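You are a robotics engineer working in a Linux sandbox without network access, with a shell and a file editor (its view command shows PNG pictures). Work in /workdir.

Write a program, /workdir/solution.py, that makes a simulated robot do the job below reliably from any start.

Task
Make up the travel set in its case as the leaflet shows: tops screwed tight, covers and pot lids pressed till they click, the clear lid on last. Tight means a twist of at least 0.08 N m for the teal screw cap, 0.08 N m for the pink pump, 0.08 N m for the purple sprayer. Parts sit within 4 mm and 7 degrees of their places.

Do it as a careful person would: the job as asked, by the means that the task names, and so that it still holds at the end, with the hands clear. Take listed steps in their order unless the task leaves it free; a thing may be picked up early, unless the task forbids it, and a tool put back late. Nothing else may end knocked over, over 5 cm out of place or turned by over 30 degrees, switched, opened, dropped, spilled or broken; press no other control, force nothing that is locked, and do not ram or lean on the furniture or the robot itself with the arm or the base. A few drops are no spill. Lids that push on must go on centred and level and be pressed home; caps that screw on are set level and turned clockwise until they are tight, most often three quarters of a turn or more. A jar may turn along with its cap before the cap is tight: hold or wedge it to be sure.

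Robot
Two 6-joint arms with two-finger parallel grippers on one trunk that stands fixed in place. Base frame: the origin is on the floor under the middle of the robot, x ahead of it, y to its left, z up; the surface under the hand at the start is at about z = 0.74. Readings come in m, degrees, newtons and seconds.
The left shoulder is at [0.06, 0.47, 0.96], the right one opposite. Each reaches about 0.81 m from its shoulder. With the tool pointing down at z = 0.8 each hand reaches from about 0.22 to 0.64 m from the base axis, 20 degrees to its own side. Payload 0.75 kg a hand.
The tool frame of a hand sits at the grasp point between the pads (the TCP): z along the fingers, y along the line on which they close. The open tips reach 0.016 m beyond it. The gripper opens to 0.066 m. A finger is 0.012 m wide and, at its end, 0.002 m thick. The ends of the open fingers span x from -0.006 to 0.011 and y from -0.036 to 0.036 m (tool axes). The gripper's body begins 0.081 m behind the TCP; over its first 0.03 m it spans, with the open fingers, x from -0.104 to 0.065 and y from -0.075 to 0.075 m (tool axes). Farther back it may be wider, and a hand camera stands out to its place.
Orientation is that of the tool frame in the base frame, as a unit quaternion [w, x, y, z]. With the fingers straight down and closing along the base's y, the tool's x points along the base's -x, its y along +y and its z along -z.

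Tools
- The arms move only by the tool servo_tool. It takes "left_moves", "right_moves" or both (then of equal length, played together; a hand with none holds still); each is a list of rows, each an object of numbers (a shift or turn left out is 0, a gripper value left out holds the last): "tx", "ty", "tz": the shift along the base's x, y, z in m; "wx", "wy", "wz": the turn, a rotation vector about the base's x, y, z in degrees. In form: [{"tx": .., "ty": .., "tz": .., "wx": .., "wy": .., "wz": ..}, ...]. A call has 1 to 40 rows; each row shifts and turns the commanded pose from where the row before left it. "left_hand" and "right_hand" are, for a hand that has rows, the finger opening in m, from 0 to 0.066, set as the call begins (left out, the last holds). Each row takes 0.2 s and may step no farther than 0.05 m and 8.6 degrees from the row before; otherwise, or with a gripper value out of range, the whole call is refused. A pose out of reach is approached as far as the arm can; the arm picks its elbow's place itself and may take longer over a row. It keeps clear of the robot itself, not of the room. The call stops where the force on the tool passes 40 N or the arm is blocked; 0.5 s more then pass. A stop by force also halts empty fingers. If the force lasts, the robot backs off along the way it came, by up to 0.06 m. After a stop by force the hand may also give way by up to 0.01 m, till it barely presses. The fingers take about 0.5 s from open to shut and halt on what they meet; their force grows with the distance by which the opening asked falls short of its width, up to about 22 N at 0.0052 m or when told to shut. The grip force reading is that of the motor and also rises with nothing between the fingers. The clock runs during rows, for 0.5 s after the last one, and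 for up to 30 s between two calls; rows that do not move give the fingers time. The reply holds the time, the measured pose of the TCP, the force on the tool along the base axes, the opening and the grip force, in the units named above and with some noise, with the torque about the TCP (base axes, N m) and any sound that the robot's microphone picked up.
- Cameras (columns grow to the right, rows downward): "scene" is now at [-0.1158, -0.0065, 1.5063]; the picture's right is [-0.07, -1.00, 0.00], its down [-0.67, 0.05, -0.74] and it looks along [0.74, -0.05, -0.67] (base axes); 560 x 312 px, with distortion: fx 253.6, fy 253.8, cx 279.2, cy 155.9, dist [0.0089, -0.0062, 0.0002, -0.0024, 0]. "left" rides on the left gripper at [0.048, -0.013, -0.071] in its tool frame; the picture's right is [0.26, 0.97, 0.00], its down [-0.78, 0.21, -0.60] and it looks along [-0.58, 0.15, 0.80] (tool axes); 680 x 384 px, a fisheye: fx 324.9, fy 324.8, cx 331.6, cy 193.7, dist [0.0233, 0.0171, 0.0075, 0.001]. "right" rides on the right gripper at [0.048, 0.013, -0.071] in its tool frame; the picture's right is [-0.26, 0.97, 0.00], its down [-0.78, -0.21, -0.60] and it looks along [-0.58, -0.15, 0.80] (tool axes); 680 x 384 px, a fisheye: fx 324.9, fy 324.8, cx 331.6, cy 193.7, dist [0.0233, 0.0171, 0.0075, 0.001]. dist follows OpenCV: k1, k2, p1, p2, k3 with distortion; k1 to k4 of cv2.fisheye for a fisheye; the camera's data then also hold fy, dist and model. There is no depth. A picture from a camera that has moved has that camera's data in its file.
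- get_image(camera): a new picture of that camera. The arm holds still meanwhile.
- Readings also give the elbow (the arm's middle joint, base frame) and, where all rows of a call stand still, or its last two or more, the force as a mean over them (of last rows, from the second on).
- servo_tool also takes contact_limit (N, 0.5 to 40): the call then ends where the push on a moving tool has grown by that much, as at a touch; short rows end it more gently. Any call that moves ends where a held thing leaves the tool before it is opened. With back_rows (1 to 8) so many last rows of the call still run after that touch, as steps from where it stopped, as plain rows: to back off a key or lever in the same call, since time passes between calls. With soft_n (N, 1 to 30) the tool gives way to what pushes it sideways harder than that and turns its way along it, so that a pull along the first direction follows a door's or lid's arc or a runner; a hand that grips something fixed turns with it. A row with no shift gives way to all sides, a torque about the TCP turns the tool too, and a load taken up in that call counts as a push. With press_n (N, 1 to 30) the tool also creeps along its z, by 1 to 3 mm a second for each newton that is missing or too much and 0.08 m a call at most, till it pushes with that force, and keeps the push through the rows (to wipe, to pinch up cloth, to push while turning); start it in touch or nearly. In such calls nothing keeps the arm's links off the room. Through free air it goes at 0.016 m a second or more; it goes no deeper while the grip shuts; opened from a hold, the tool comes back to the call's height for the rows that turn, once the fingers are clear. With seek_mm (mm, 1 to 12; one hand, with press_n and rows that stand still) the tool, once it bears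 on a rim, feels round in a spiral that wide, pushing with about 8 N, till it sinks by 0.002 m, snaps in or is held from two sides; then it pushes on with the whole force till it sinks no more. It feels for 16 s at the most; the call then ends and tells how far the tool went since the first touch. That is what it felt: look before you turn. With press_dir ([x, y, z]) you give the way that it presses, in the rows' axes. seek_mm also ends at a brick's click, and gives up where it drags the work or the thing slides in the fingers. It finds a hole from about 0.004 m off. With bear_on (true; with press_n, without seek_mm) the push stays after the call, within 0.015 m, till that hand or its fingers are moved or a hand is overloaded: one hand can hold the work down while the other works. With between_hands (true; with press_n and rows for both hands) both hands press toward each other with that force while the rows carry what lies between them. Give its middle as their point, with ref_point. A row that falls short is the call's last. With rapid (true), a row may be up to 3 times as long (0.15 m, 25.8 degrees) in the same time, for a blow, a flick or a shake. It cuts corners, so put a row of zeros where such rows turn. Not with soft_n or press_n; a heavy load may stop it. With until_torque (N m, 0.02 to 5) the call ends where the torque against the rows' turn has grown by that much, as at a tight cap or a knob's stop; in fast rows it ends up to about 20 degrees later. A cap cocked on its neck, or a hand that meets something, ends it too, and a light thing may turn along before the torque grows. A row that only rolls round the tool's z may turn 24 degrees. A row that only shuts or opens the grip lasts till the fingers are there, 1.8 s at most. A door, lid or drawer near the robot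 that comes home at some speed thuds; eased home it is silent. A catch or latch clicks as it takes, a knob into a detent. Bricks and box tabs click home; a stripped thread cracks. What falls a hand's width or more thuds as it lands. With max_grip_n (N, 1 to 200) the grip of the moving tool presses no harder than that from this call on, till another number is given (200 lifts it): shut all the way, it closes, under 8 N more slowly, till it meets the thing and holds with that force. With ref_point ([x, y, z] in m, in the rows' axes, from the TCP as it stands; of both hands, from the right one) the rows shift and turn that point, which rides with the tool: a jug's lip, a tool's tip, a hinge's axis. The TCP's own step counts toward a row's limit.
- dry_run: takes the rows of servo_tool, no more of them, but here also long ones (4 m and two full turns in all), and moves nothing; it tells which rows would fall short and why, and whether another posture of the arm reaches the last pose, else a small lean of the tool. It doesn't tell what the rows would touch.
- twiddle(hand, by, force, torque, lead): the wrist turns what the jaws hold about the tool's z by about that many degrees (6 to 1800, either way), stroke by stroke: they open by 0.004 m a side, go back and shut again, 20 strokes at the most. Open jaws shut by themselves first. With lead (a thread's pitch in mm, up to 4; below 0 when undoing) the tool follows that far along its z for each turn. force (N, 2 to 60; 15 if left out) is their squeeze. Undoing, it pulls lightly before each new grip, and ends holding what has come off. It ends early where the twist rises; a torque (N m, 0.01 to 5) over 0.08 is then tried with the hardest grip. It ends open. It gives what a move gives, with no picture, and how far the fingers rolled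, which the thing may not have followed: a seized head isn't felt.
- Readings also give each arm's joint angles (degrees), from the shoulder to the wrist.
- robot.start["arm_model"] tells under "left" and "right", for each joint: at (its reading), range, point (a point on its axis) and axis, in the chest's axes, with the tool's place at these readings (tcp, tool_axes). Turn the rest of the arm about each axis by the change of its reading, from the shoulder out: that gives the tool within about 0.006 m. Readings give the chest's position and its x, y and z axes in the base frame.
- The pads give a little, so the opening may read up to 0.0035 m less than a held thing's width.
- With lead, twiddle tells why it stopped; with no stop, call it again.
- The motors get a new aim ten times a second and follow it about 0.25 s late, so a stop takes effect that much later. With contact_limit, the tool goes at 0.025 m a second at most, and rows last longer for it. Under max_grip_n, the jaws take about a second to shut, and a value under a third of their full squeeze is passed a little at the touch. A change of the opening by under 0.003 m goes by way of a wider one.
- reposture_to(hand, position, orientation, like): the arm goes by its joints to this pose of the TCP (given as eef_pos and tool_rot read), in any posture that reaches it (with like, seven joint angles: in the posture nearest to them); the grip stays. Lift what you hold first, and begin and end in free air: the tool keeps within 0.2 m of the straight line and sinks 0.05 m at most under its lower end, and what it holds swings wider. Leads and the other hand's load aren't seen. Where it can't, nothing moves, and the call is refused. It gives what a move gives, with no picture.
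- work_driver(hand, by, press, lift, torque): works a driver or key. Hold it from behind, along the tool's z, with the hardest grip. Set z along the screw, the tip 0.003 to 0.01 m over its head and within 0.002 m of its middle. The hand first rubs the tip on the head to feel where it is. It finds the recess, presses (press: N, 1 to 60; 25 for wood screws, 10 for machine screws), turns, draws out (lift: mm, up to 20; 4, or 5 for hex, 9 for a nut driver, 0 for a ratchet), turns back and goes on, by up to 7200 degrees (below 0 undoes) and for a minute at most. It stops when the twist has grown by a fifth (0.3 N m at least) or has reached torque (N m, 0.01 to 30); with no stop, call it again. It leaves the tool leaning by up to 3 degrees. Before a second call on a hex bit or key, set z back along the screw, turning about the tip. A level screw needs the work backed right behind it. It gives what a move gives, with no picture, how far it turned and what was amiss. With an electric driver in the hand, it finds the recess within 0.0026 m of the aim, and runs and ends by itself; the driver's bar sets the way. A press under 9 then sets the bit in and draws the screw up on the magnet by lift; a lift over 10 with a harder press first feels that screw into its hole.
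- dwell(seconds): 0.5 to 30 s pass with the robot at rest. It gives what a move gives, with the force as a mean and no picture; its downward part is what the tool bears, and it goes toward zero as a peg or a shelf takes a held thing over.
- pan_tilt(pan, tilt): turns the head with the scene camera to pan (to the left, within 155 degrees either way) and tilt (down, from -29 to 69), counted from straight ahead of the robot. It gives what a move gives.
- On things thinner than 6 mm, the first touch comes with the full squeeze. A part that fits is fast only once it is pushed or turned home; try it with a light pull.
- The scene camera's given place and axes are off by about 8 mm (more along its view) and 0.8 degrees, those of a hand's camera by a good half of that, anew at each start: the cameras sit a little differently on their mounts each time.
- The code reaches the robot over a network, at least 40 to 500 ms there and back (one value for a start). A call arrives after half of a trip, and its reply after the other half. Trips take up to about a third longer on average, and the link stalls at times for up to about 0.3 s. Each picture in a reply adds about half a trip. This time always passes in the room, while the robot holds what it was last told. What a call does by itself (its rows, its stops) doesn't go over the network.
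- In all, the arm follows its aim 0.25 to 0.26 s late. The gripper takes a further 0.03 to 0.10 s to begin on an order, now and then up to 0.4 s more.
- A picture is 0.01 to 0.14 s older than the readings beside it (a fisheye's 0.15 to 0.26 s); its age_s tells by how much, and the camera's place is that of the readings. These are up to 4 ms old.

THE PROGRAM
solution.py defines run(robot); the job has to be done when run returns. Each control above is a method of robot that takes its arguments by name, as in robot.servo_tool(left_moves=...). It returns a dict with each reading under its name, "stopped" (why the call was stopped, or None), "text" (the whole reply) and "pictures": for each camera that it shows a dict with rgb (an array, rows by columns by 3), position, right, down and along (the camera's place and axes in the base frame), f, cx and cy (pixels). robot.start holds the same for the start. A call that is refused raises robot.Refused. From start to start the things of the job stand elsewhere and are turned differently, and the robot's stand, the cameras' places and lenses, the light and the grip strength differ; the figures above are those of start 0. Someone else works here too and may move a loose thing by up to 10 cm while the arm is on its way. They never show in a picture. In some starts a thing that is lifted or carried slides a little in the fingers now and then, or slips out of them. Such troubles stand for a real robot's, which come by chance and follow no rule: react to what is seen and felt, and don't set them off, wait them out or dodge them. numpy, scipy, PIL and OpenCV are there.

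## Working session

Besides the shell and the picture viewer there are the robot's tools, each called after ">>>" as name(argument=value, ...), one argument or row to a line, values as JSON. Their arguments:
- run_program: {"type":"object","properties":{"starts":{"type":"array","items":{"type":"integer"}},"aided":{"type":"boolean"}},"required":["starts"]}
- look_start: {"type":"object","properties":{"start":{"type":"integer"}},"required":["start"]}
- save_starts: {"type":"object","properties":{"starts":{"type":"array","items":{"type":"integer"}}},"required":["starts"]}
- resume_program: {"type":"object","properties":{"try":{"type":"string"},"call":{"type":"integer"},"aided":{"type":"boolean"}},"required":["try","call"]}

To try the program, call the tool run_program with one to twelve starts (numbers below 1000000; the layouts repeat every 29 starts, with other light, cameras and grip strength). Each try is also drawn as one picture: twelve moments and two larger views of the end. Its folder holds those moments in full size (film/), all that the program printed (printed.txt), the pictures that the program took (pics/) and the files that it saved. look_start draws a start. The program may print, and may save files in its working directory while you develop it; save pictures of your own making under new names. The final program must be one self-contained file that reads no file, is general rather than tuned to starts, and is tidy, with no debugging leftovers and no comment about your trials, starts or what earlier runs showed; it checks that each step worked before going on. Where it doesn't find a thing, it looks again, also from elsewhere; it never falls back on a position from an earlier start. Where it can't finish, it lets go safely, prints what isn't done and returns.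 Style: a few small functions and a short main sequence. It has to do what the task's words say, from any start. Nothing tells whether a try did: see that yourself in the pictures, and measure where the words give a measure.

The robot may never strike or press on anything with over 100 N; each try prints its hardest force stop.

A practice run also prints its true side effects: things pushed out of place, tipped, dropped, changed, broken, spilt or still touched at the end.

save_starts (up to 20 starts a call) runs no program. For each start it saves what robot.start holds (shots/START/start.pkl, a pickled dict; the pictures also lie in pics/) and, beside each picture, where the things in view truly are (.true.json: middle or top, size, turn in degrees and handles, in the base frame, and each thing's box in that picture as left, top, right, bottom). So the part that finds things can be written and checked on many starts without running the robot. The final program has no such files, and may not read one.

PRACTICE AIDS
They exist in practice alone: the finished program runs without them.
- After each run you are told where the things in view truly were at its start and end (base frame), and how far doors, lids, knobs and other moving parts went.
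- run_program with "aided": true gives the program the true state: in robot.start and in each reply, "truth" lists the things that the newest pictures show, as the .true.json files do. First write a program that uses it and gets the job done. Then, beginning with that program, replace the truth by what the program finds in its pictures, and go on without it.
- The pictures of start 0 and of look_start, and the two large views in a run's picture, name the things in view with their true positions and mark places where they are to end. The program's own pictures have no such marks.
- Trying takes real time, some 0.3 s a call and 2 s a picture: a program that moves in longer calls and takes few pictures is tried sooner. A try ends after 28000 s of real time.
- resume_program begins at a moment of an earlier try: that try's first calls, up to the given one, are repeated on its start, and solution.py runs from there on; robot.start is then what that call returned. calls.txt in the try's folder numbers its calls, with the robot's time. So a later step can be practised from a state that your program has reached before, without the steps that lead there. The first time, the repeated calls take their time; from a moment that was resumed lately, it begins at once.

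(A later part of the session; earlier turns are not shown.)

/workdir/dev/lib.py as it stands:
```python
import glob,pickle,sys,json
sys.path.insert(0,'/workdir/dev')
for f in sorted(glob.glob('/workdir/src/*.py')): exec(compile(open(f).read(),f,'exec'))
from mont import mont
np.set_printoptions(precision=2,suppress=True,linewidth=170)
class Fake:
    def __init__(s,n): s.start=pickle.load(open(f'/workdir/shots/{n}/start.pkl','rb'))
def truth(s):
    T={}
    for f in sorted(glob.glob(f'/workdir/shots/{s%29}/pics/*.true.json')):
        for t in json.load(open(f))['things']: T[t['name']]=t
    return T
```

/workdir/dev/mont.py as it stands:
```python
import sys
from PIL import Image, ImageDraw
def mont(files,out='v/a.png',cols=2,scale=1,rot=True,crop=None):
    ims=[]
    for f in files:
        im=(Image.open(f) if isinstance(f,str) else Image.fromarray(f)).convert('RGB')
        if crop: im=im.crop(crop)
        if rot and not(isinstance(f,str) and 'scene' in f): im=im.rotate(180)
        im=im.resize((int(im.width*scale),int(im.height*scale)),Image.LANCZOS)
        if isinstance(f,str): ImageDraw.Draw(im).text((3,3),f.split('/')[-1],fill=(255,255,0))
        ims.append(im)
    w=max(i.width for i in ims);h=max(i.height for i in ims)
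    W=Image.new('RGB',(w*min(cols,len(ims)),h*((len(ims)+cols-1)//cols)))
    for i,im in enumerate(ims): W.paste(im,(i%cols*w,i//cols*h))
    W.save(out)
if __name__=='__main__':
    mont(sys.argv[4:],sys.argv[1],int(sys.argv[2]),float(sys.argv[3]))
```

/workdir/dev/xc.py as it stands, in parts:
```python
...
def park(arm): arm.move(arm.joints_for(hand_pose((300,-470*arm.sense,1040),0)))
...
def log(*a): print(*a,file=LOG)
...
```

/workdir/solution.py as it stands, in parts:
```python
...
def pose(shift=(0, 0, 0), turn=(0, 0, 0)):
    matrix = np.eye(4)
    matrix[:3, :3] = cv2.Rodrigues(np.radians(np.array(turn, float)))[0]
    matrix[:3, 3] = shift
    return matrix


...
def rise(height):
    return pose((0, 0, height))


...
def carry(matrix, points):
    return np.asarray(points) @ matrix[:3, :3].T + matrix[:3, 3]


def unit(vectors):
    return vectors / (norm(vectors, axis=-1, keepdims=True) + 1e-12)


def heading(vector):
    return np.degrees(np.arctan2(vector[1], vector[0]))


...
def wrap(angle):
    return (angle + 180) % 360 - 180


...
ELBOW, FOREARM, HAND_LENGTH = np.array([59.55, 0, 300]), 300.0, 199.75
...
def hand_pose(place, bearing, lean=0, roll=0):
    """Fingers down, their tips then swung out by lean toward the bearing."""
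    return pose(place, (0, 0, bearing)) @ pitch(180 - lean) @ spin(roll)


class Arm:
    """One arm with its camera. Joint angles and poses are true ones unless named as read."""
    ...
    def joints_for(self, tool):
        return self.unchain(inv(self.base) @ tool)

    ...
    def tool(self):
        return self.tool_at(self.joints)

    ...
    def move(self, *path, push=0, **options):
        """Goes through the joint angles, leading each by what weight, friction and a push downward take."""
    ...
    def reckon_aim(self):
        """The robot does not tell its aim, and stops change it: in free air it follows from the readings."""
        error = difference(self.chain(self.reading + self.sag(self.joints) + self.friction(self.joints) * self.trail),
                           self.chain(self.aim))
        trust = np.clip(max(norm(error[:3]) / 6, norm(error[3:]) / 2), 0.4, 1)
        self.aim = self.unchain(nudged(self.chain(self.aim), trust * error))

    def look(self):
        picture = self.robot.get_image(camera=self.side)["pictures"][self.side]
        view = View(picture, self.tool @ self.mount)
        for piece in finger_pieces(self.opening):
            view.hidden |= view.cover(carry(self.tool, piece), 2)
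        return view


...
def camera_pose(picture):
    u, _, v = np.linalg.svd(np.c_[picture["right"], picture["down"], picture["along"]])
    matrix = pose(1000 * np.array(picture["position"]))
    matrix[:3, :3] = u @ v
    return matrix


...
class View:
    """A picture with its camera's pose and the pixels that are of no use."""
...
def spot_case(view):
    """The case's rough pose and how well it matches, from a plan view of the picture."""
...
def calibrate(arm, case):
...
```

```bash
cd /workdir && cat dev/e4.py; python - <<'E'
exec(open('dev/lib.py').read())
t=truth(13)
for k in ('purple sprayer cover','clear case lid','travel set leaflet','pink travel bottle'): print(t[k])
ims=[]
for n in 'purple_sprayer_cover0 purple_sprayer_cover1 pink_travel_bottle1 pink_pump_cover1'.split():
    d=pickle.load(open(f'runs/007_start13/{n}.pkl','rb'));ims.append(d['pic']['rgb'])
mont(ims,'v/a.png',2,1)
print([ (s,truth(s)['travel case']['yaw'],truth(s)['brown felt board']['yaw']) for s in range(29)])
E
```

```text
def run(robot):
    (L,R),case=loadcal(robot,13);a=L
    log(robot.start['text'])
    obj=pose((438,265,748),(0,0,176+180));G=rise(54)@pitch(180-25)
    a.move(a.joints_for(rise(130)@obj@G),opening=60)
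    line(a,rise(50)@obj@G);settle(a,rise(50)@obj@G);keep(a,'pre')
    line(a,obj@G,start=rise(50)@obj@G);st(a,'down');settle(a,obj@G);keep(a,'at')
    a.drive(rest=1,opening=0);st(a,'shut');keep(a,'shut');tru(a,'teal travel bottle','left')
    line(a,rise(80)@obj@G);st(a,'lift');keep(a,'lift');tru(a,'teal travel bottle','left')
    W=case@pose((27,56,0));log(a.joints_for(W@G))
    a.move(a.joints_for(rise(50)@W@G));line(a,rise(6)@W@G,start=rise(50)@W@G);settle(a,rise(6)@W@G);keep(a,'hover');tru(a,'teal travel bottle','left')
    R.move(R.joints_for(hand_pose((440,-20,850),50,35)),rest=2);keep(R,'side0')
    for z in range(4,-34,-3):
        line(a,rise(z)@W@G);st(a,z)
        if z in(-2,-14):keep(R,'side%d'%z)
    keep(a,'in');keep(R,'side1');tru(a,'teal travel bottle','right');tru(a,'travel case','right')
    a.drive(rest=1,opening=50);st(a,'open');keep(R,'side2');tru(a,'teal travel bottle','right')
    line(a,rise(80)@W@G);keep(a,'after');tru(a,'teal travel bottle','right');tru(a,'travel case','right')
{'name': 'purple sprayer cover', 'centre': [0.488, -0.388, 0.753], 'size': [0.026, 0.026, 0.028], 'yaw': -171.0, 'tilt': 90, 'foot_top_z': [0.738, 0.768], 'box': [395, 152, 405, 159]}
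{'name': 'clear case lid', 'centre': [0.517, 0.396, 0.816], 'size': [0.18, 0.126, 0.136], 'yaw': 5.0, 'tilt': 0, 'foot_top_z': [0.748, 0.884], 'box': [181, 99, 228, 150]}Traceback (most recent call last):
  File "<stdin>", line 3, in <module>
KeyError: 'travel set leaflet'
```

View /workdir/v/a.png

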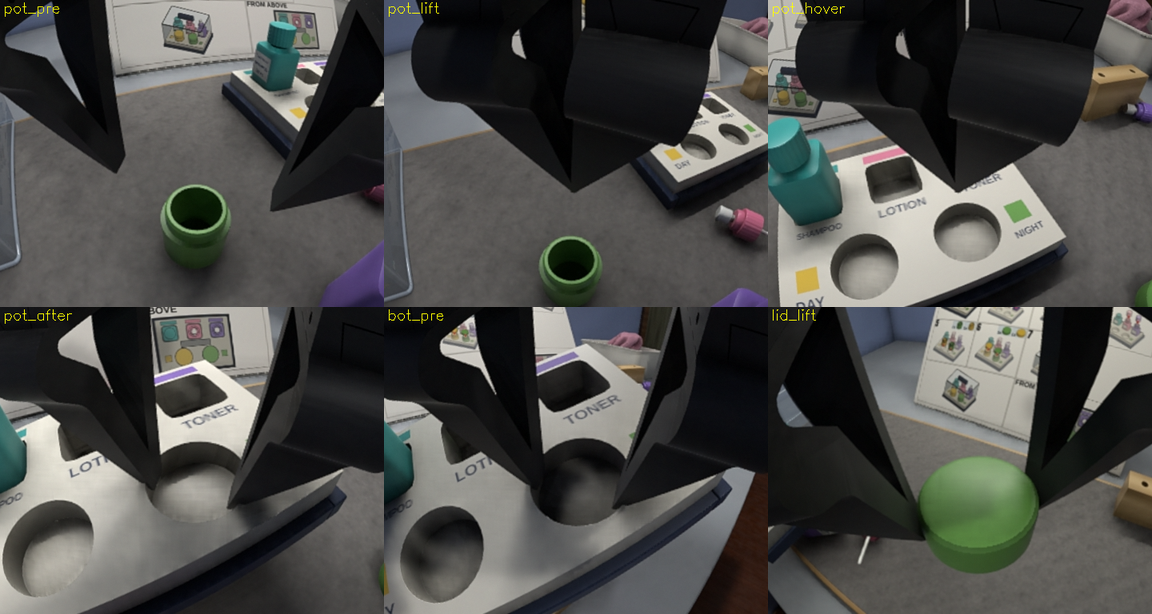

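```bash
cd /workdir && cat > dev/e12.py <<'E'
def within_reach(arm,tool):
    wrist=tool[:3,3]-HAND_LENGTH*tool[:3,2]-arm.base[:3,3]
    spare=np.sqrt(585**2-wrist[2]**2)-norm(wrist[:2])
    return pose(min(spare,0)*unit(wrist*[1,1,0]))@tool
def run(robot):
    D=[];gi=robot.get_image
    arms=[Arm(robot,h) for h in('left','right')];AR={a.side:a for a in arms};TAG=['scene']
    def get_image(camera):
        r=gi(camera=camera);a=AR.get(camera);D.append(dict(tag=TAG[0],side=camera,pic=r['pictures'][camera],truth=r['truth'],reading=a and a.reading,w=a and a.opening,t=r['time_s']));return r
    robot.get_image=get_image
    for a in arms:park(a)
    robot.pan_tilt(pan=0,tilt=52);p=get_image('scene')['pictures']['scene'];v=View(p,camera_pose(p));sc,case=spot_case(v)
    for a in arms:
        TAG[0]='cal';c=calibrate(a,case);log(a.side,len(c.sightings),c.values,np.sqrt(np.mean(c.errors**2)));TAG[0]='survey'
        for x,y in((-10,130),(-10,290),(-10,450),(-190,450),(-190,290),(-190,100)):
            target=carry(case,(x+60,-a.sense*y,0));place=carry(case,(x,-a.sense*y,160))
            T=within_reach(a,hand_pose(place,0));T=hand_pose(T[:3,3],heading(target-T[:3,3]))
            a.move(a.joints_for(T),rest=2);a.reckon_aim();a.look()
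        TT={t['name']:t for d in D for t in d['truth']}
        for n,t in TT.items():
            c=np.array(t['centre'])*1000
            if (c[1]>60)!=(a.side=='left'):continue
            b=heading(c-a.shoulder);TAG[0]=n;V=[]
            if n=='clear case lid':
                y=min((t['yaw'],t['yaw']+180),key=lambda y:abs(wrap(y-b)))
                V=[hand_pose((c[0],c[1],885),y,l)@rise(-45) for l in(0,30)]
            elif t['tilt']>50 and('cover' in n or 'cap' in n):
                V=[hand_pose((c[0],c[1],850),b+s,25)@pose((45,0,0)) for s in(-50,50)]
            for T in V:
                T=within_reach(a,T);U=T.copy();U[2,3]=960;U=within_reach(a,U)
                a.move(a.joints_for(U),a.joints_for(T),rest=2);a.look();a.move(a.joints_for(U))
        park(a)
    pickle.dump((D,case,{a.side:(a.offsets,a.base,a.mount) for a in arms},{k:v for k,v in robot.start.items()}),open('data.pkl','wb'))
E
cat src/*.py dev/xc.py dev/e12.py > solution.py
```

```text
(no output)
```

>>> run_program(
  starts=[29,37,43,47],
  aided=true,
)

```text
start 29: the program crashed; ended at 7 s after 4 calls; force stops 0; side effects: none; picture: runs/020_start29/film.png
truly, at the start (base frame, m): teal travel bottle middle [0.463, 0.438, 0.79], turned -80.0 degrees; pink travel bottle middle [0.629, 0.371, 0.79], turned 167.0 degrees; purple travel bottle middle [0.366, 0.158, 0.79], turned 123.0 degrees; yellow travel pot middle [0.434, 0.204, 0.768], turned 174.0 degrees; green travel pot middle [0.432, 0.115, 0.768], turned 75.0 degrees; clear case lid middle [0.586, 0.262, 0.816], turned -177.0 degrees; teal screw cap middle [0.45, -0.252, 0.757], turned 24.0 degrees; pink pump middle [0.424, -0.205, 0.76], turned 66.0 degrees; purple sprayer middle [0.419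, -0.028, 0.76], turned 45.0 degrees; pink pump cover middle [0.518, -0.069, 0.762], turned -24.0 degrees; purple sprayer cover middle [0.376, -0.214, 0.762], turned 103.0 degrees; yellow pot lid middle [0.513, -0.252, 0.756], turned -134.0 degrees; green pot lid middle [0.646, -0.121, 0.756], turned -42.0 degrees; brown felt board middle [0.505, 0.068, 0.771], turned -90.0 degrees; travel case middle [0.545, 0.068, 0.764], turned -90.0 degrees
truly, at the end (base frame, m): teal travel bottle middle [0.463, 0.438, 0.79], turned -80.0 degrees; pink travel bottle middle [0.629, 0.371, 0.79], turned 167.0 degrees; purple travel bottle middle [0.366, 0.158, 0.79], turned 123.0 degrees; yellow travel pot middle [0.434, 0.204, 0.768], turned 174.0 degrees; green travel pot middle [0.432, 0.115, 0.768], turned 75.0 degrees; clear case lid middle [0.586, 0.262, 0.816], turned -177.0 degrees; teal screw cap middle [0.45, -0.252, 0.757], turned 24.0 degrees; pink pump middle [0.424, -0.205, 0.76], turned 66.0 degrees; purple sprayer middle [0.419, -0.028, 0.76], turned 45.0 degrees; pink pump cover middle [0.518, -0.069, 0.762], turned -24.0 degrees; purple sprayer cover middle [0.376, -0.214, 0.762], turned 103.0 degrees; yellow pot lid middle [0.513, -0.252, 0.756], turned -134.0 degrees; green pot lid middle [0.646, -0.121, 0.756], turned -42.0 degrees
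Traceback (most recent call last):
  File "solution.py", line 757, in run
    robot.pan_tilt(pan=0,tilt=52);p=get_image('scene')['pictures']['scene'];v=View(p,camera_pose(p));sc,case=spot_case(v)
                                    ~~~~~~~~~^^^^^^^^^
  File "solution.py", line 754, in get_image
    r=gi(camera=camera);a=AR.get(camera);D.append(dict(tag=TAG[0],side=camera,pic=r['pictures'][camera],truth=r['truth'],reading=a and a.reading,w=a and a.opening,t=r['time_s']));return r
                                                                                                                                                                     ~^^^^^^^^^^
KeyError: 'time_s'

start 37: the program crashed; ended at 7 s after 4 calls; force stops 0; side effects: none; picture: runs/020_start37/film.png
truly, at the start (base frame, m): teal travel bottle middle [0.408, 0.312, 0.79], turned 11.0 degrees; pink travel bottle middle [0.363, 0.03, 0.79], turned 101.0 degrees; purple travel bottle middle [0.5, 0.454, 0.757], turned -102.0 degrees; yellow travel pot middle [0.594, 0.148, 0.768], turned -91.0 degrees; green travel pot middle [0.311, -0.101, 0.768], turned 1.0 degrees; clear case lid middle [0.525, 0.273, 0.816], turned -90.0 degrees; teal screw cap middle [0.507, -0.193, 0.757], turned 161.0 degrees; pink pump middle [0.635, -0.034, 0.753], turned -160.0 degrees; purple sprayer middle [0.388, -0.168, 0.76], turned 29.0 degrees; pink pump cover middle [0.275, -0.012, 0.753], turned -87.0 degrees; purple sprayer cover middle [0.332, -0.308, 0.762], turned -49.0 degrees; yellow pot lid middle [0.505, -0.264, 0.756], turned -132.0 degrees; green pot lid middle [0.614, -0.183, 0.755], turned -76.0 degrees; brown felt board middle [0.455, 0.018, 0.771], turned -90.0 degrees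; travel case middle [0.495, 0.018, 0.764], turned -90.0 degrees
truly, at the end (base frame, m): teal travel bottle middle [0.408, 0.312, 0.79], turned 11.0 degrees; pink travel bottle middle [0.363, 0.03, 0.79], turned 101.0 degrees; purple travel bottle middle [0.5, 0.454, 0.757], turned -102.0 degrees; yellow travel pot middle [0.594, 0.148, 0.768], turned -91.0 degrees; green travel pot middle [0.311, -0.101, 0.768], turned 1.0 degrees; clear case lid middle [0.525, 0.273, 0.816], turned -90.0 degrees; teal screw cap middle [0.507, -0.193, 0.757], turned 161.0 degrees; pink pump middle [0.635, -0.034, 0.753], turned -160.0 degrees; purple sprayer middle [0.388, -0.168, 0.76], turned 29.0 degrees; pink pump cover middle [0.275, -0.012, 0.753], turned -87.0 degrees; purple sprayer cover middle [0.332, -0.308, 0.762], turned -49.0 degrees; yellow pot lid middle [0.505, -0.264, 0.756], turned -132.0 degrees; green pot lid middle [0.614, -0.183, 0.755], turned -76.0 degrees
Traceback (most recent call last):
  File "solution.py", line 757, in run
    robot.pan_tilt(pan=0,tilt=52);p=get_image('scene')['pictures']['scene'];v=View(p,camera_pose(p));sc,case=spot_case(v)
                                    ~~~~~~~~~^^^^^^^^^
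  File "solution.py", line 754, in get_image
    r=gi(camera=camera);a=AR.get(camera);D.append(dict(tag=TAG[0],side=camera,pic=r['pictures'][camera],truth=r['truth'],reading=a and a.reading,w=a and a.opening,t=r['time_s']));return r
                                                                                                                                                                     ~^^^^^^^^^^
KeyError: 'time_s'

start 43: the program crashed; ended at 6 s after 4 calls; force stops 0; side effects: none; picture: runs/020_start43/film.png
truly, at the start (base frame, m): teal travel bottle middle [0.417, 0.15, 0.79], turned -33.0 degrees; pink travel bottle middle [0.361, 0.248, 0.79], turned -5.0 degrees; purple travel bottle middle [0.338, 0.466, 0.763], turned -175.0 degrees; yellow travel pot middle [0.399, 0.306, 0.768], turned 61.0 degrees; green travel pot middle [0.335, -0.08, 0.768], turned 104.0 degrees; clear case lid middle [0.541, 0.245, 0.816], turned 82.0 degrees; teal screw cap middle [0.281, -0.303, 0.753], turned -98.0 degrees; pink pump middle [0.584, -0.155, 0.76], turned -157.0 degrees; purple sprayer middle [0.501, -0.13, 0.76], turned -49.0 degrees; pink pump cover middle [0.314, -0.238, 0.762], turned -148.0 degrees; purple sprayer cover middle [0.309, -0.142, 0.762], turned -92.0 degrees; yellow pot lid middle [0.446, -0.189, 0.756], turned 12.0 degrees; green pot lid middle [0.547, -0.37, 0.754], turned -46.0 degrees; travel case middle [0.495, 0.018, 0.764], turned -90.0 degrees; brown felt board middle [0.455, 0.018, 0.771], turned -90.0 degrees; pink t-shirt middle [0.734, -0.506, 0.781], its own corners (two of the hem, then the upper outer ends) [[0.815, -0.51, 0.745], [0.729, -0.529, 0.746], [0.713, -0.424, 0.755], [0.792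, -0.565, 0.75]], the middle of its top edge [0.639, -0.453, 0.746], 16% lying open
truly, at the end (base frame, m): teal travel bottle middle [0.417, 0.15, 0.79], turned -33.0 degrees; pink travel bottle middle [0.361, 0.248, 0.79], turned -5.0 degrees; purple travel bottle middle [0.338, 0.466, 0.763], turned -175.0 degrees; yellow travel pot middle [0.399, 0.306, 0.768], turned 61.0 degrees; green travel pot middle [0.335, -0.08, 0.768], turned 104.0 degrees; clear case lid middle [0.541, 0.245, 0.816], turned 82.0 degrees; teal screw cap middle [0.281, -0.303, 0.753], turned -98.0 degrees; pink pump middle [0.584, -0.155, 0.76], turned -157.0 degrees; purple sprayer middle [0.501, -0.13, 0.76], turned -49.0 degrees; pink pump cover middle [0.314, -0.238, 0.762], turned -148.0 degrees; purple sprayer cover middle [0.309, -0.142, 0.762], turned -92.0 degrees; yellow pot lid middle [0.446, -0.189, 0.756], turned 12.0 degrees; green pot lid middle [0.547, -0.37, 0.754], turned -46.0 degrees
Traceback (most recent call last):
  File "solution.py", line 757, in run
    robot.pan_tilt(pan=0,tilt=52);p=get_image('scene')['pictures']['scene'];v=View(p,camera_pose(p));sc,case=spot_case(v)
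                                    ~~~~~~~~~^^^^^^^^^
  File "solution.py", line 754, in get_image
    r=gi(camera=camera);a=AR.get(camera);D.append(dict(tag=TAG[0],side=camera,pic=r['pictures'][camera],truth=r['truth'],reading=a and a.reading,w=a and a.opening,t=r['time_s']));return r
                                                                                                                                                                     ~^^^^^^^^^^
KeyError: 'time_s'

start 47: the program crashed; ended at 7 s after 4 calls; force stops 0; side effects: none; picture: runs/020_start47/film.png
truly, at the start (base frame, m): teal travel bottle middle [0.552, 0.237, 0.79], turned -145.0 degrees; pink travel bottle middle [0.351, 0.262, 0.79], turned 122.0 degrees; purple travel bottle middle [0.333, 0.486, 0.782], turned 98.0 degrees; yellow travel pot middle [0.602, 0.076, 0.768], turned -80.0 degrees; green travel pot middle [0.379, 0.026, 0.768], turned -101.0 degrees; clear case lid middle [0.496, 0.425, 0.816], turned 38.0 degrees; teal screw cap middle [0.628, -0.274, 0.752], turned -99.0 degrees; pink pump middle [0.482, -0.219, 0.76], turned -5.0 degrees; purple sprayer middle [0.305, -0.05, 0.765], turned 167.0 degrees; pink pump cover middle [0.342, -0.343, 0.753], turned -175.0 degrees; purple sprayer cover middle [0.415, -0.239, 0.762], turned -81.0 degrees; yellow pot lid middle [0.55, -0.319, 0.754], turned 27.0 degrees; green pot lid middle [0.478, -0.328, 0.752], turned -31.0 degrees; travel case middle [0.495, 0.068, 0.764], turned -90.0 degrees; brown felt board middle [0.455, 0.068, 0.771], turned -90.0 degrees; travel set leaflet middle [0.753, 0.123, 0.873], turned -94.0 degrees
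truly, at the end (base frame, m): teal travel bottle middle [0.552, 0.237, 0.79], turned -145.0 degrees; pink travel bottle middle [0.351, 0.262, 0.79], turned 122.0 degrees; purple travel bottle middle [0.333, 0.486, 0.782], turned 98.0 degrees; yellow travel pot middle [0.602, 0.076, 0.768], turned -80.0 degrees; green travel pot middle [0.379, 0.026, 0.768], turned -101.0 degrees; clear case lid middle [0.496, 0.425, 0.816], turned 38.0 degrees; pink pump middle [0.482, -0.219, 0.76], turned -5.0 degrees; purple sprayer middle [0.305, -0.05, 0.765], turned 167.0 degrees; pink pump cover middle [0.342, -0.343, 0.753], turned -175.0 degrees; purple sprayer cover middle [0.415, -0.239, 0.762], turned -81.0 degrees; yellow pot lid middle [0.55, -0.319, 0.754], turned 27.0 degrees; green pot lid middle [0.478, -0.328, 0.752], turned -31.0 degrees
Traceback (most recent call last):
  File "solution.py", line 757, in run
    robot.pan_tilt(pan=0,tilt=52);p=get_image('scene')['pictures']['scene'];v=View(p,camera_pose(p));sc,case=spot_case(v)
                                    ~~~~~~~~~^^^^^^^^^
  File "solution.py", line 754, in get_image
    r=gi(camera=camera);a=AR.get(camera);D.append(dict(tag=TAG[0],side=camera,pic=r['pictures'][camera],truth=r['truth'],reading=a and a.reading,w=a and a.opening,t=r['time_s']));return r
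                                                                                                                                                                     ~^^^^^^^^^^
KeyError: 'time_s'
```

```bash
cd /workdir; cat runs/020*/log.txt
```

```text
(no output)
```

```bash
cd /workdir && sed -i "s/,t=r\['time_s'\]))/))/" dev/e12.py && cat src/*.py dev/xc.py dev/e12.py > solution.py; rm -rf runs/020*
```

```text
(no output)
```

>>> run_program(
  starts=[18],
  aided=true,
)

```text
start 18: the program crashed; ended at 121 s after 81 calls; force stops 0; side effects: none; picture: runs/021_start18/film.png
truly, at the start (base frame, m): teal travel bottle middle [0.552, 0.237, 0.79], turned -145.0 degrees; pink travel bottle middle [0.351, 0.262, 0.79], turned 123.0 degrees; purple travel bottle middle [0.333, 0.486, 0.782], turned 98.0 degrees; yellow travel pot middle [0.602, 0.076, 0.768], turned -80.0 degrees; green travel pot middle [0.379, 0.026, 0.768], turned -101.0 degrees; clear case lid middle [0.496, 0.425, 0.816], turned 38.0 degrees; teal screw cap middle [0.628, -0.274, 0.752], turned -99.0 degrees; pink pump middle [0.482, -0.219, 0.76], turned -5.0 degrees; purple sprayer middle [0.305, -0.05, 0.765], turned 167.0 degrees; pink pump cover middle [0.343, -0.343, 0.753], turned -175.0 degrees; purple sprayer cover middle [0.415, -0.239, 0.762], turned -81.0 degrees; yellow pot lid middle [0.551, -0.319, 0.754], turned 27.0 degrees; green pot lid middle [0.478, -0.328, 0.752], turned -31.0 degrees; travel case middle [0.495, 0.068, 0.764], turned -90.0 degrees; brown felt board middle [0.455, 0.068, 0.771], turned -90.0 degrees; travel set leaflet middle [0.753, 0.124, 0.873], turned -94.0 degrees
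truly, at the end (base frame, m): teal travel bottle middle [0.552, 0.237, 0.79], turned -145.0 degrees; pink travel bottle middle [0.351, 0.262, 0.79], turned 123.0 degrees; purple travel bottle middle [0.333, 0.486, 0.782], turned 98.0 degrees; yellow travel pot middle [0.602, 0.076, 0.768], turned -80.0 degrees; green travel pot middle [0.379, 0.026, 0.768], turned -101.0 degrees; clear case lid middle [0.496, 0.425, 0.816], turned 38.0 degrees; teal screw cap middle [0.628, -0.274, 0.752], turned -99.0 degrees; pink pump middle [0.482, -0.219, 0.76], turned -5.0 degrees; purple sprayer middle [0.305, -0.05, 0.765], turned 167.0 degrees; pink pump cover middle [0.343, -0.343, 0.753], turned -175.0 degrees; purple sprayer cover middle [0.415, -0.239, 0.762], turned -81.0 degrees; yellow pot lid middle [0.551, -0.319, 0.754], turned 27.0 degrees; green pot lid middle [0.478, -0.328, 0.752], turned -31.0 degrees
Traceback (most recent call last):
  File "solution.py", line 772, in run
    elif t['tilt']>50 and('cover' in n or 'cap' in n):
         ~^^^^^^^^
KeyError: 'tilt'
```

```bash
cd /workdir; dev/lg
```

```text
left 9 [0.59 0.25 -0.29 -4.38 2.24 -0.54 28.59 6.73 -0.24 0.28 0.01 -0.59 -0.28 -4.93 2.28 0.1 0.26 0.52] 0.5729281932219953
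right 8 [-0.74 0.07 0.2 4.45 -0.45 -0.08 22.06 9.12 0.43 0.01 -0.29 -0.74 3.27 0.88 -5.8 -0.24 0.32 0.16] 0.5144535477340326
```

```bash
cd /workdir && sed -i "s/t\['tilt'\]>50/t.get('tilt',0)>50/" dev/e12.py && cat src/*.py dev/xc.py dev/e12.py > solution.py; ls runs/021_start18/pics | head -80 | tr '\n' ' '; python dev/mont.py v/a.png 2 1 $(ls runs/021_start18/pics/*left.png | tail -8)
```

```text
000_left.json 000_left.png 000_right.json 000_right.png 000_scene.json 000_scene.png 005_scene.json 005_scene.png 007_left.json 007_left.png 010_left.json 010_left.png 012_left.json 012_left.png 015_left.json 015_left.png 017_left.json 017_left.png 020_left.json 020_left.png 022_left.json 022_left.png 025_left.json 025_left.png 027_left.json 027_left.png 030_left.json 030_left.png 032_left.json 032_left.png 034_left.json 034_left.png 037_left.json 037_left.png 039_left.json 039_left.png 041_left.json 041_left.png 044_left.json 044_left.png 047_left.json 047_left.png 052_right.json 052_right.png 055_right.json 055_right.png 057_right.json 057_right.png 060_right.json 060_right.png 062_right.json 062_right.png 065_right.json 065_right.png 067_right.json 067_right.png 070_right.json 070_right.png 072_right.json 072_right.png 075_right.json 075_right.png 077_right.json 077_right.png 079_right.json 079_right.png 082_right.json 082_right.png 084_right.json 084_right.png 087_right.json 087_right.png 091_right.json 091_right.png 095_right.json 095_right.png 098_right.json 098_right.png 
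```

View /workdir/v/a.png

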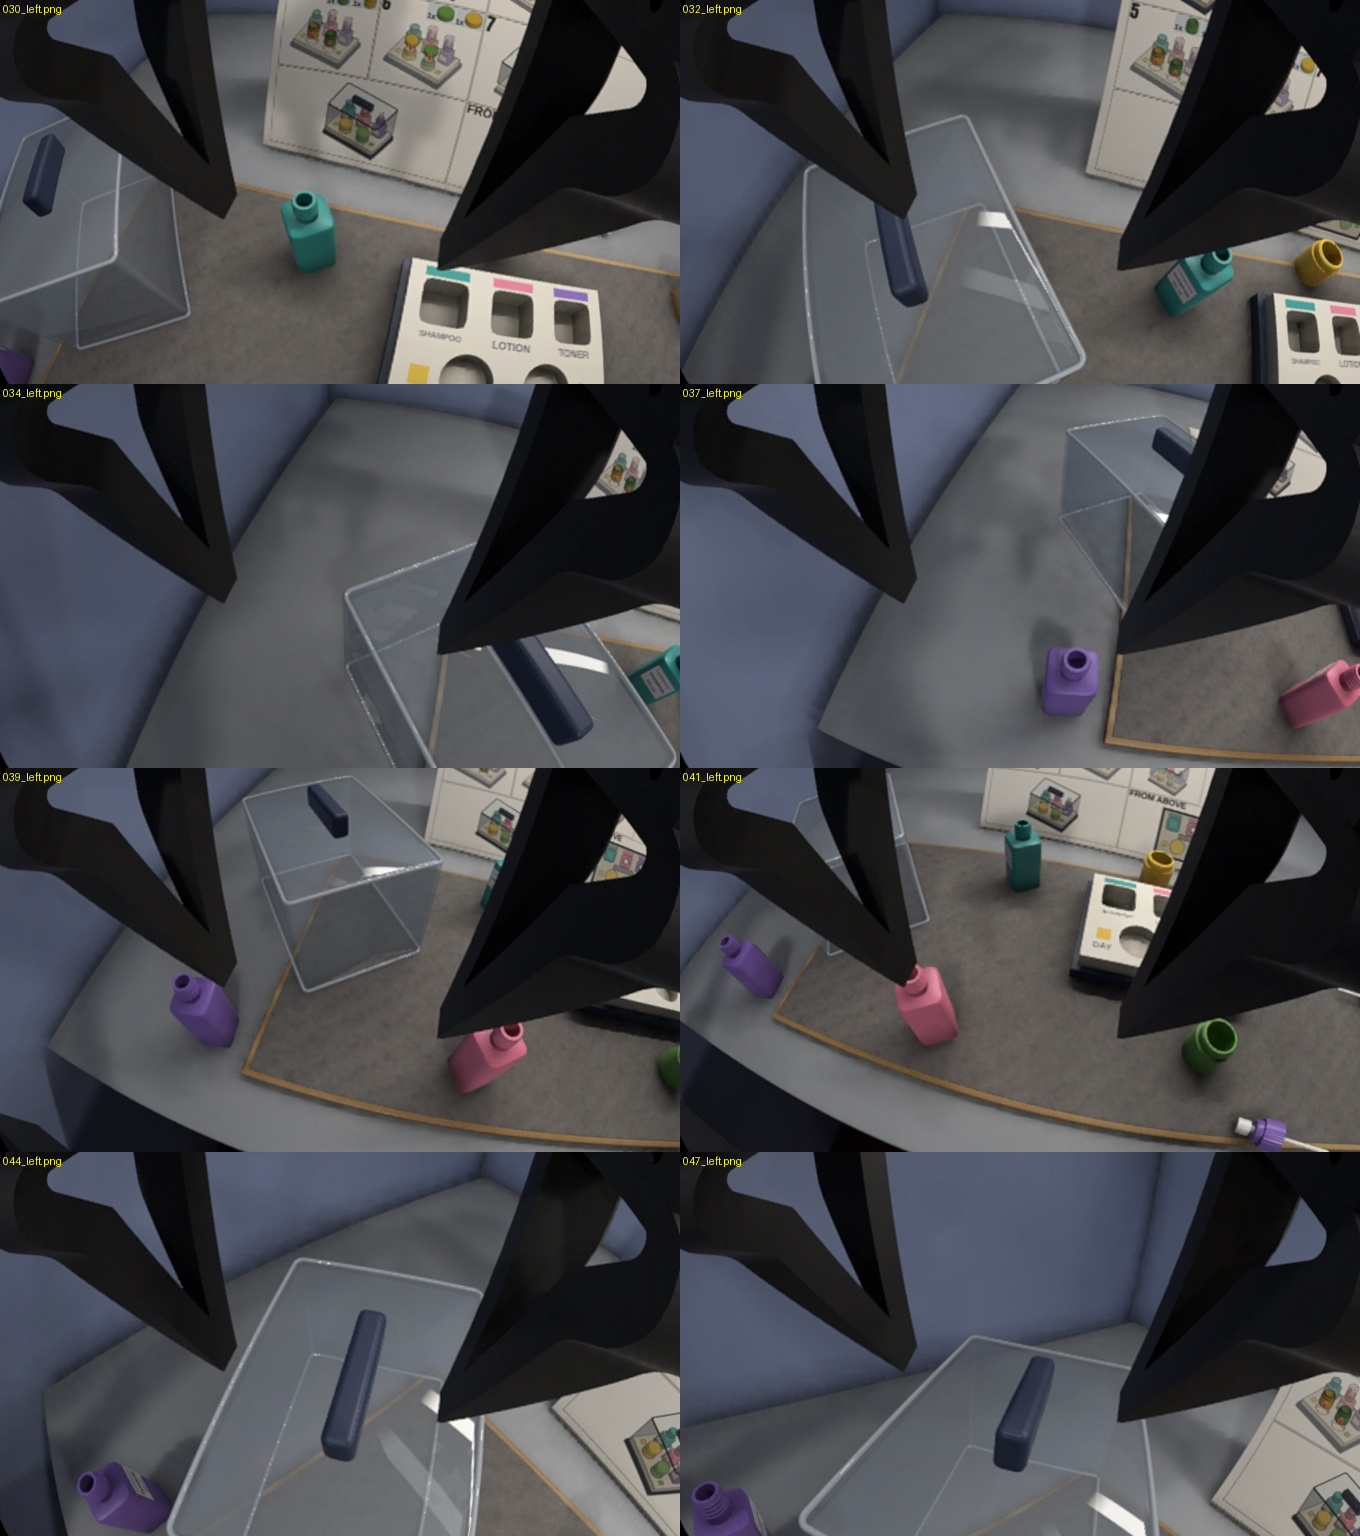

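```bash
cd /workdir && python - <<'E'
s=open('dev/e12.py').read()
s=s.replace("((-10,130),(-10,290),(-10,450),(-190,450),(-190,290),(-190,100))","((20,100),(20,280),(20,460),(-190,460),(-190,280),(-190,90))")
s=s.replace("(x,-a.sense*y,160)","(x,-a.sense*y,190)").replace("hand_pose(place,0))","hand_pose(place,0,-6))").replace("heading(target-T[:3,3]))","heading(target-T[:3,3]),-6);T=within_reach(a,T)")
s=s.replace("a.move(a.joints_for(T),rest=2);a.reckon_aim()","a.move(a.joints_for(T),rest=2,opening=2);a.reckon_aim()").replace("a.joints_for(T),rest=2);a.look();a.move","a.joints_for(T),rest=2,opening=66);a.look();a.move")
open('dev/e12.py','w').write(s)
E
cat src/*.py dev/xc.py dev/e12.py > solution.py
```

```text
(no output)
```

>>> run_program(
  starts=[18],
  aided=true,
)

```text
start 18: the program ran to its end; ended at 125 s after 82 calls; force stops 0; side effects: none; picture: runs/022_start18/film.png
truly, at the start (base frame, m): teal travel bottle middle [0.552, 0.237, 0.79], turned -145.0 degrees; pink travel bottle middle [0.351, 0.262, 0.79], turned 123.0 degrees; purple travel bottle middle [0.333, 0.486, 0.782], turned 98.0 degrees; yellow travel pot middle [0.602, 0.076, 0.768], turned -80.0 degrees; green travel pot middle [0.379, 0.026, 0.768], turned -101.0 degrees; clear case lid middle [0.496, 0.425, 0.816], turned 38.0 degrees; teal screw cap middle [0.628, -0.274, 0.752], turned -99.0 degrees; pink pump middle [0.482, -0.219, 0.76], turned -5.0 degrees; purple sprayer middle [0.305, -0.05, 0.765], turned 167.0 degrees; pink pump cover middle [0.343, -0.343, 0.753], turned -175.0 degrees; purple sprayer cover middle [0.415, -0.239, 0.762], turned -81.0 degrees; yellow pot lid middle [0.551, -0.319, 0.754], turned 27.0 degrees; green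 pot lid middle [0.478, -0.328, 0.752], turned -31.0 degrees; travel case middle [0.495, 0.068, 0.764], turned -90.0 degrees; brown felt board middle [0.455, 0.068, 0.771], turned -90.0 degrees; travel set leaflet middle [0.753, 0.124, 0.873], turned -94.0 degrees
truly, at the end (base frame, m): teal travel bottle middle [0.552, 0.237, 0.79], turned -145.0 degrees; pink travel bottle middle [0.351, 0.262, 0.79], turned 123.0 degrees; purple travel bottle middle [0.333, 0.486, 0.782], turned 98.0 degrees; yellow travel pot middle [0.602, 0.076, 0.768], turned -80.0 degrees; green travel pot middle [0.379, 0.026, 0.768], turned -101.0 degrees; clear case lid middle [0.496, 0.425, 0.816], turned 38.0 degrees; pink pump middle [0.482, -0.219, 0.76], turned -5.0 degrees; purple sprayer middle [0.305, -0.05, 0.765], turned 167.0 degrees; pink pump cover middle [0.343, -0.343, 0.753], turned -175.0 degrees; purple sprayer cover middle [0.415, -0.239, 0.762], turned -81.0 degrees; yellow pot lid middle [0.551, -0.319, 0.754], turned 27.0 degrees; green pot lid middle [0.478, -0.328, 0.752], turned -31.0 degrees
```

```bash
cd /workdir; python - <<'E'
exec(open('dev/lib.py').read())
D,case,cal,st=pickle.load(open('runs/022_start18/data.pkl','rb'))
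mont([d['pic']['rgb'] for d in D if d['side']=='right' and d['tag']!='cal'],'v/a.png',2,.95)
E
```

```text
(no output)
```

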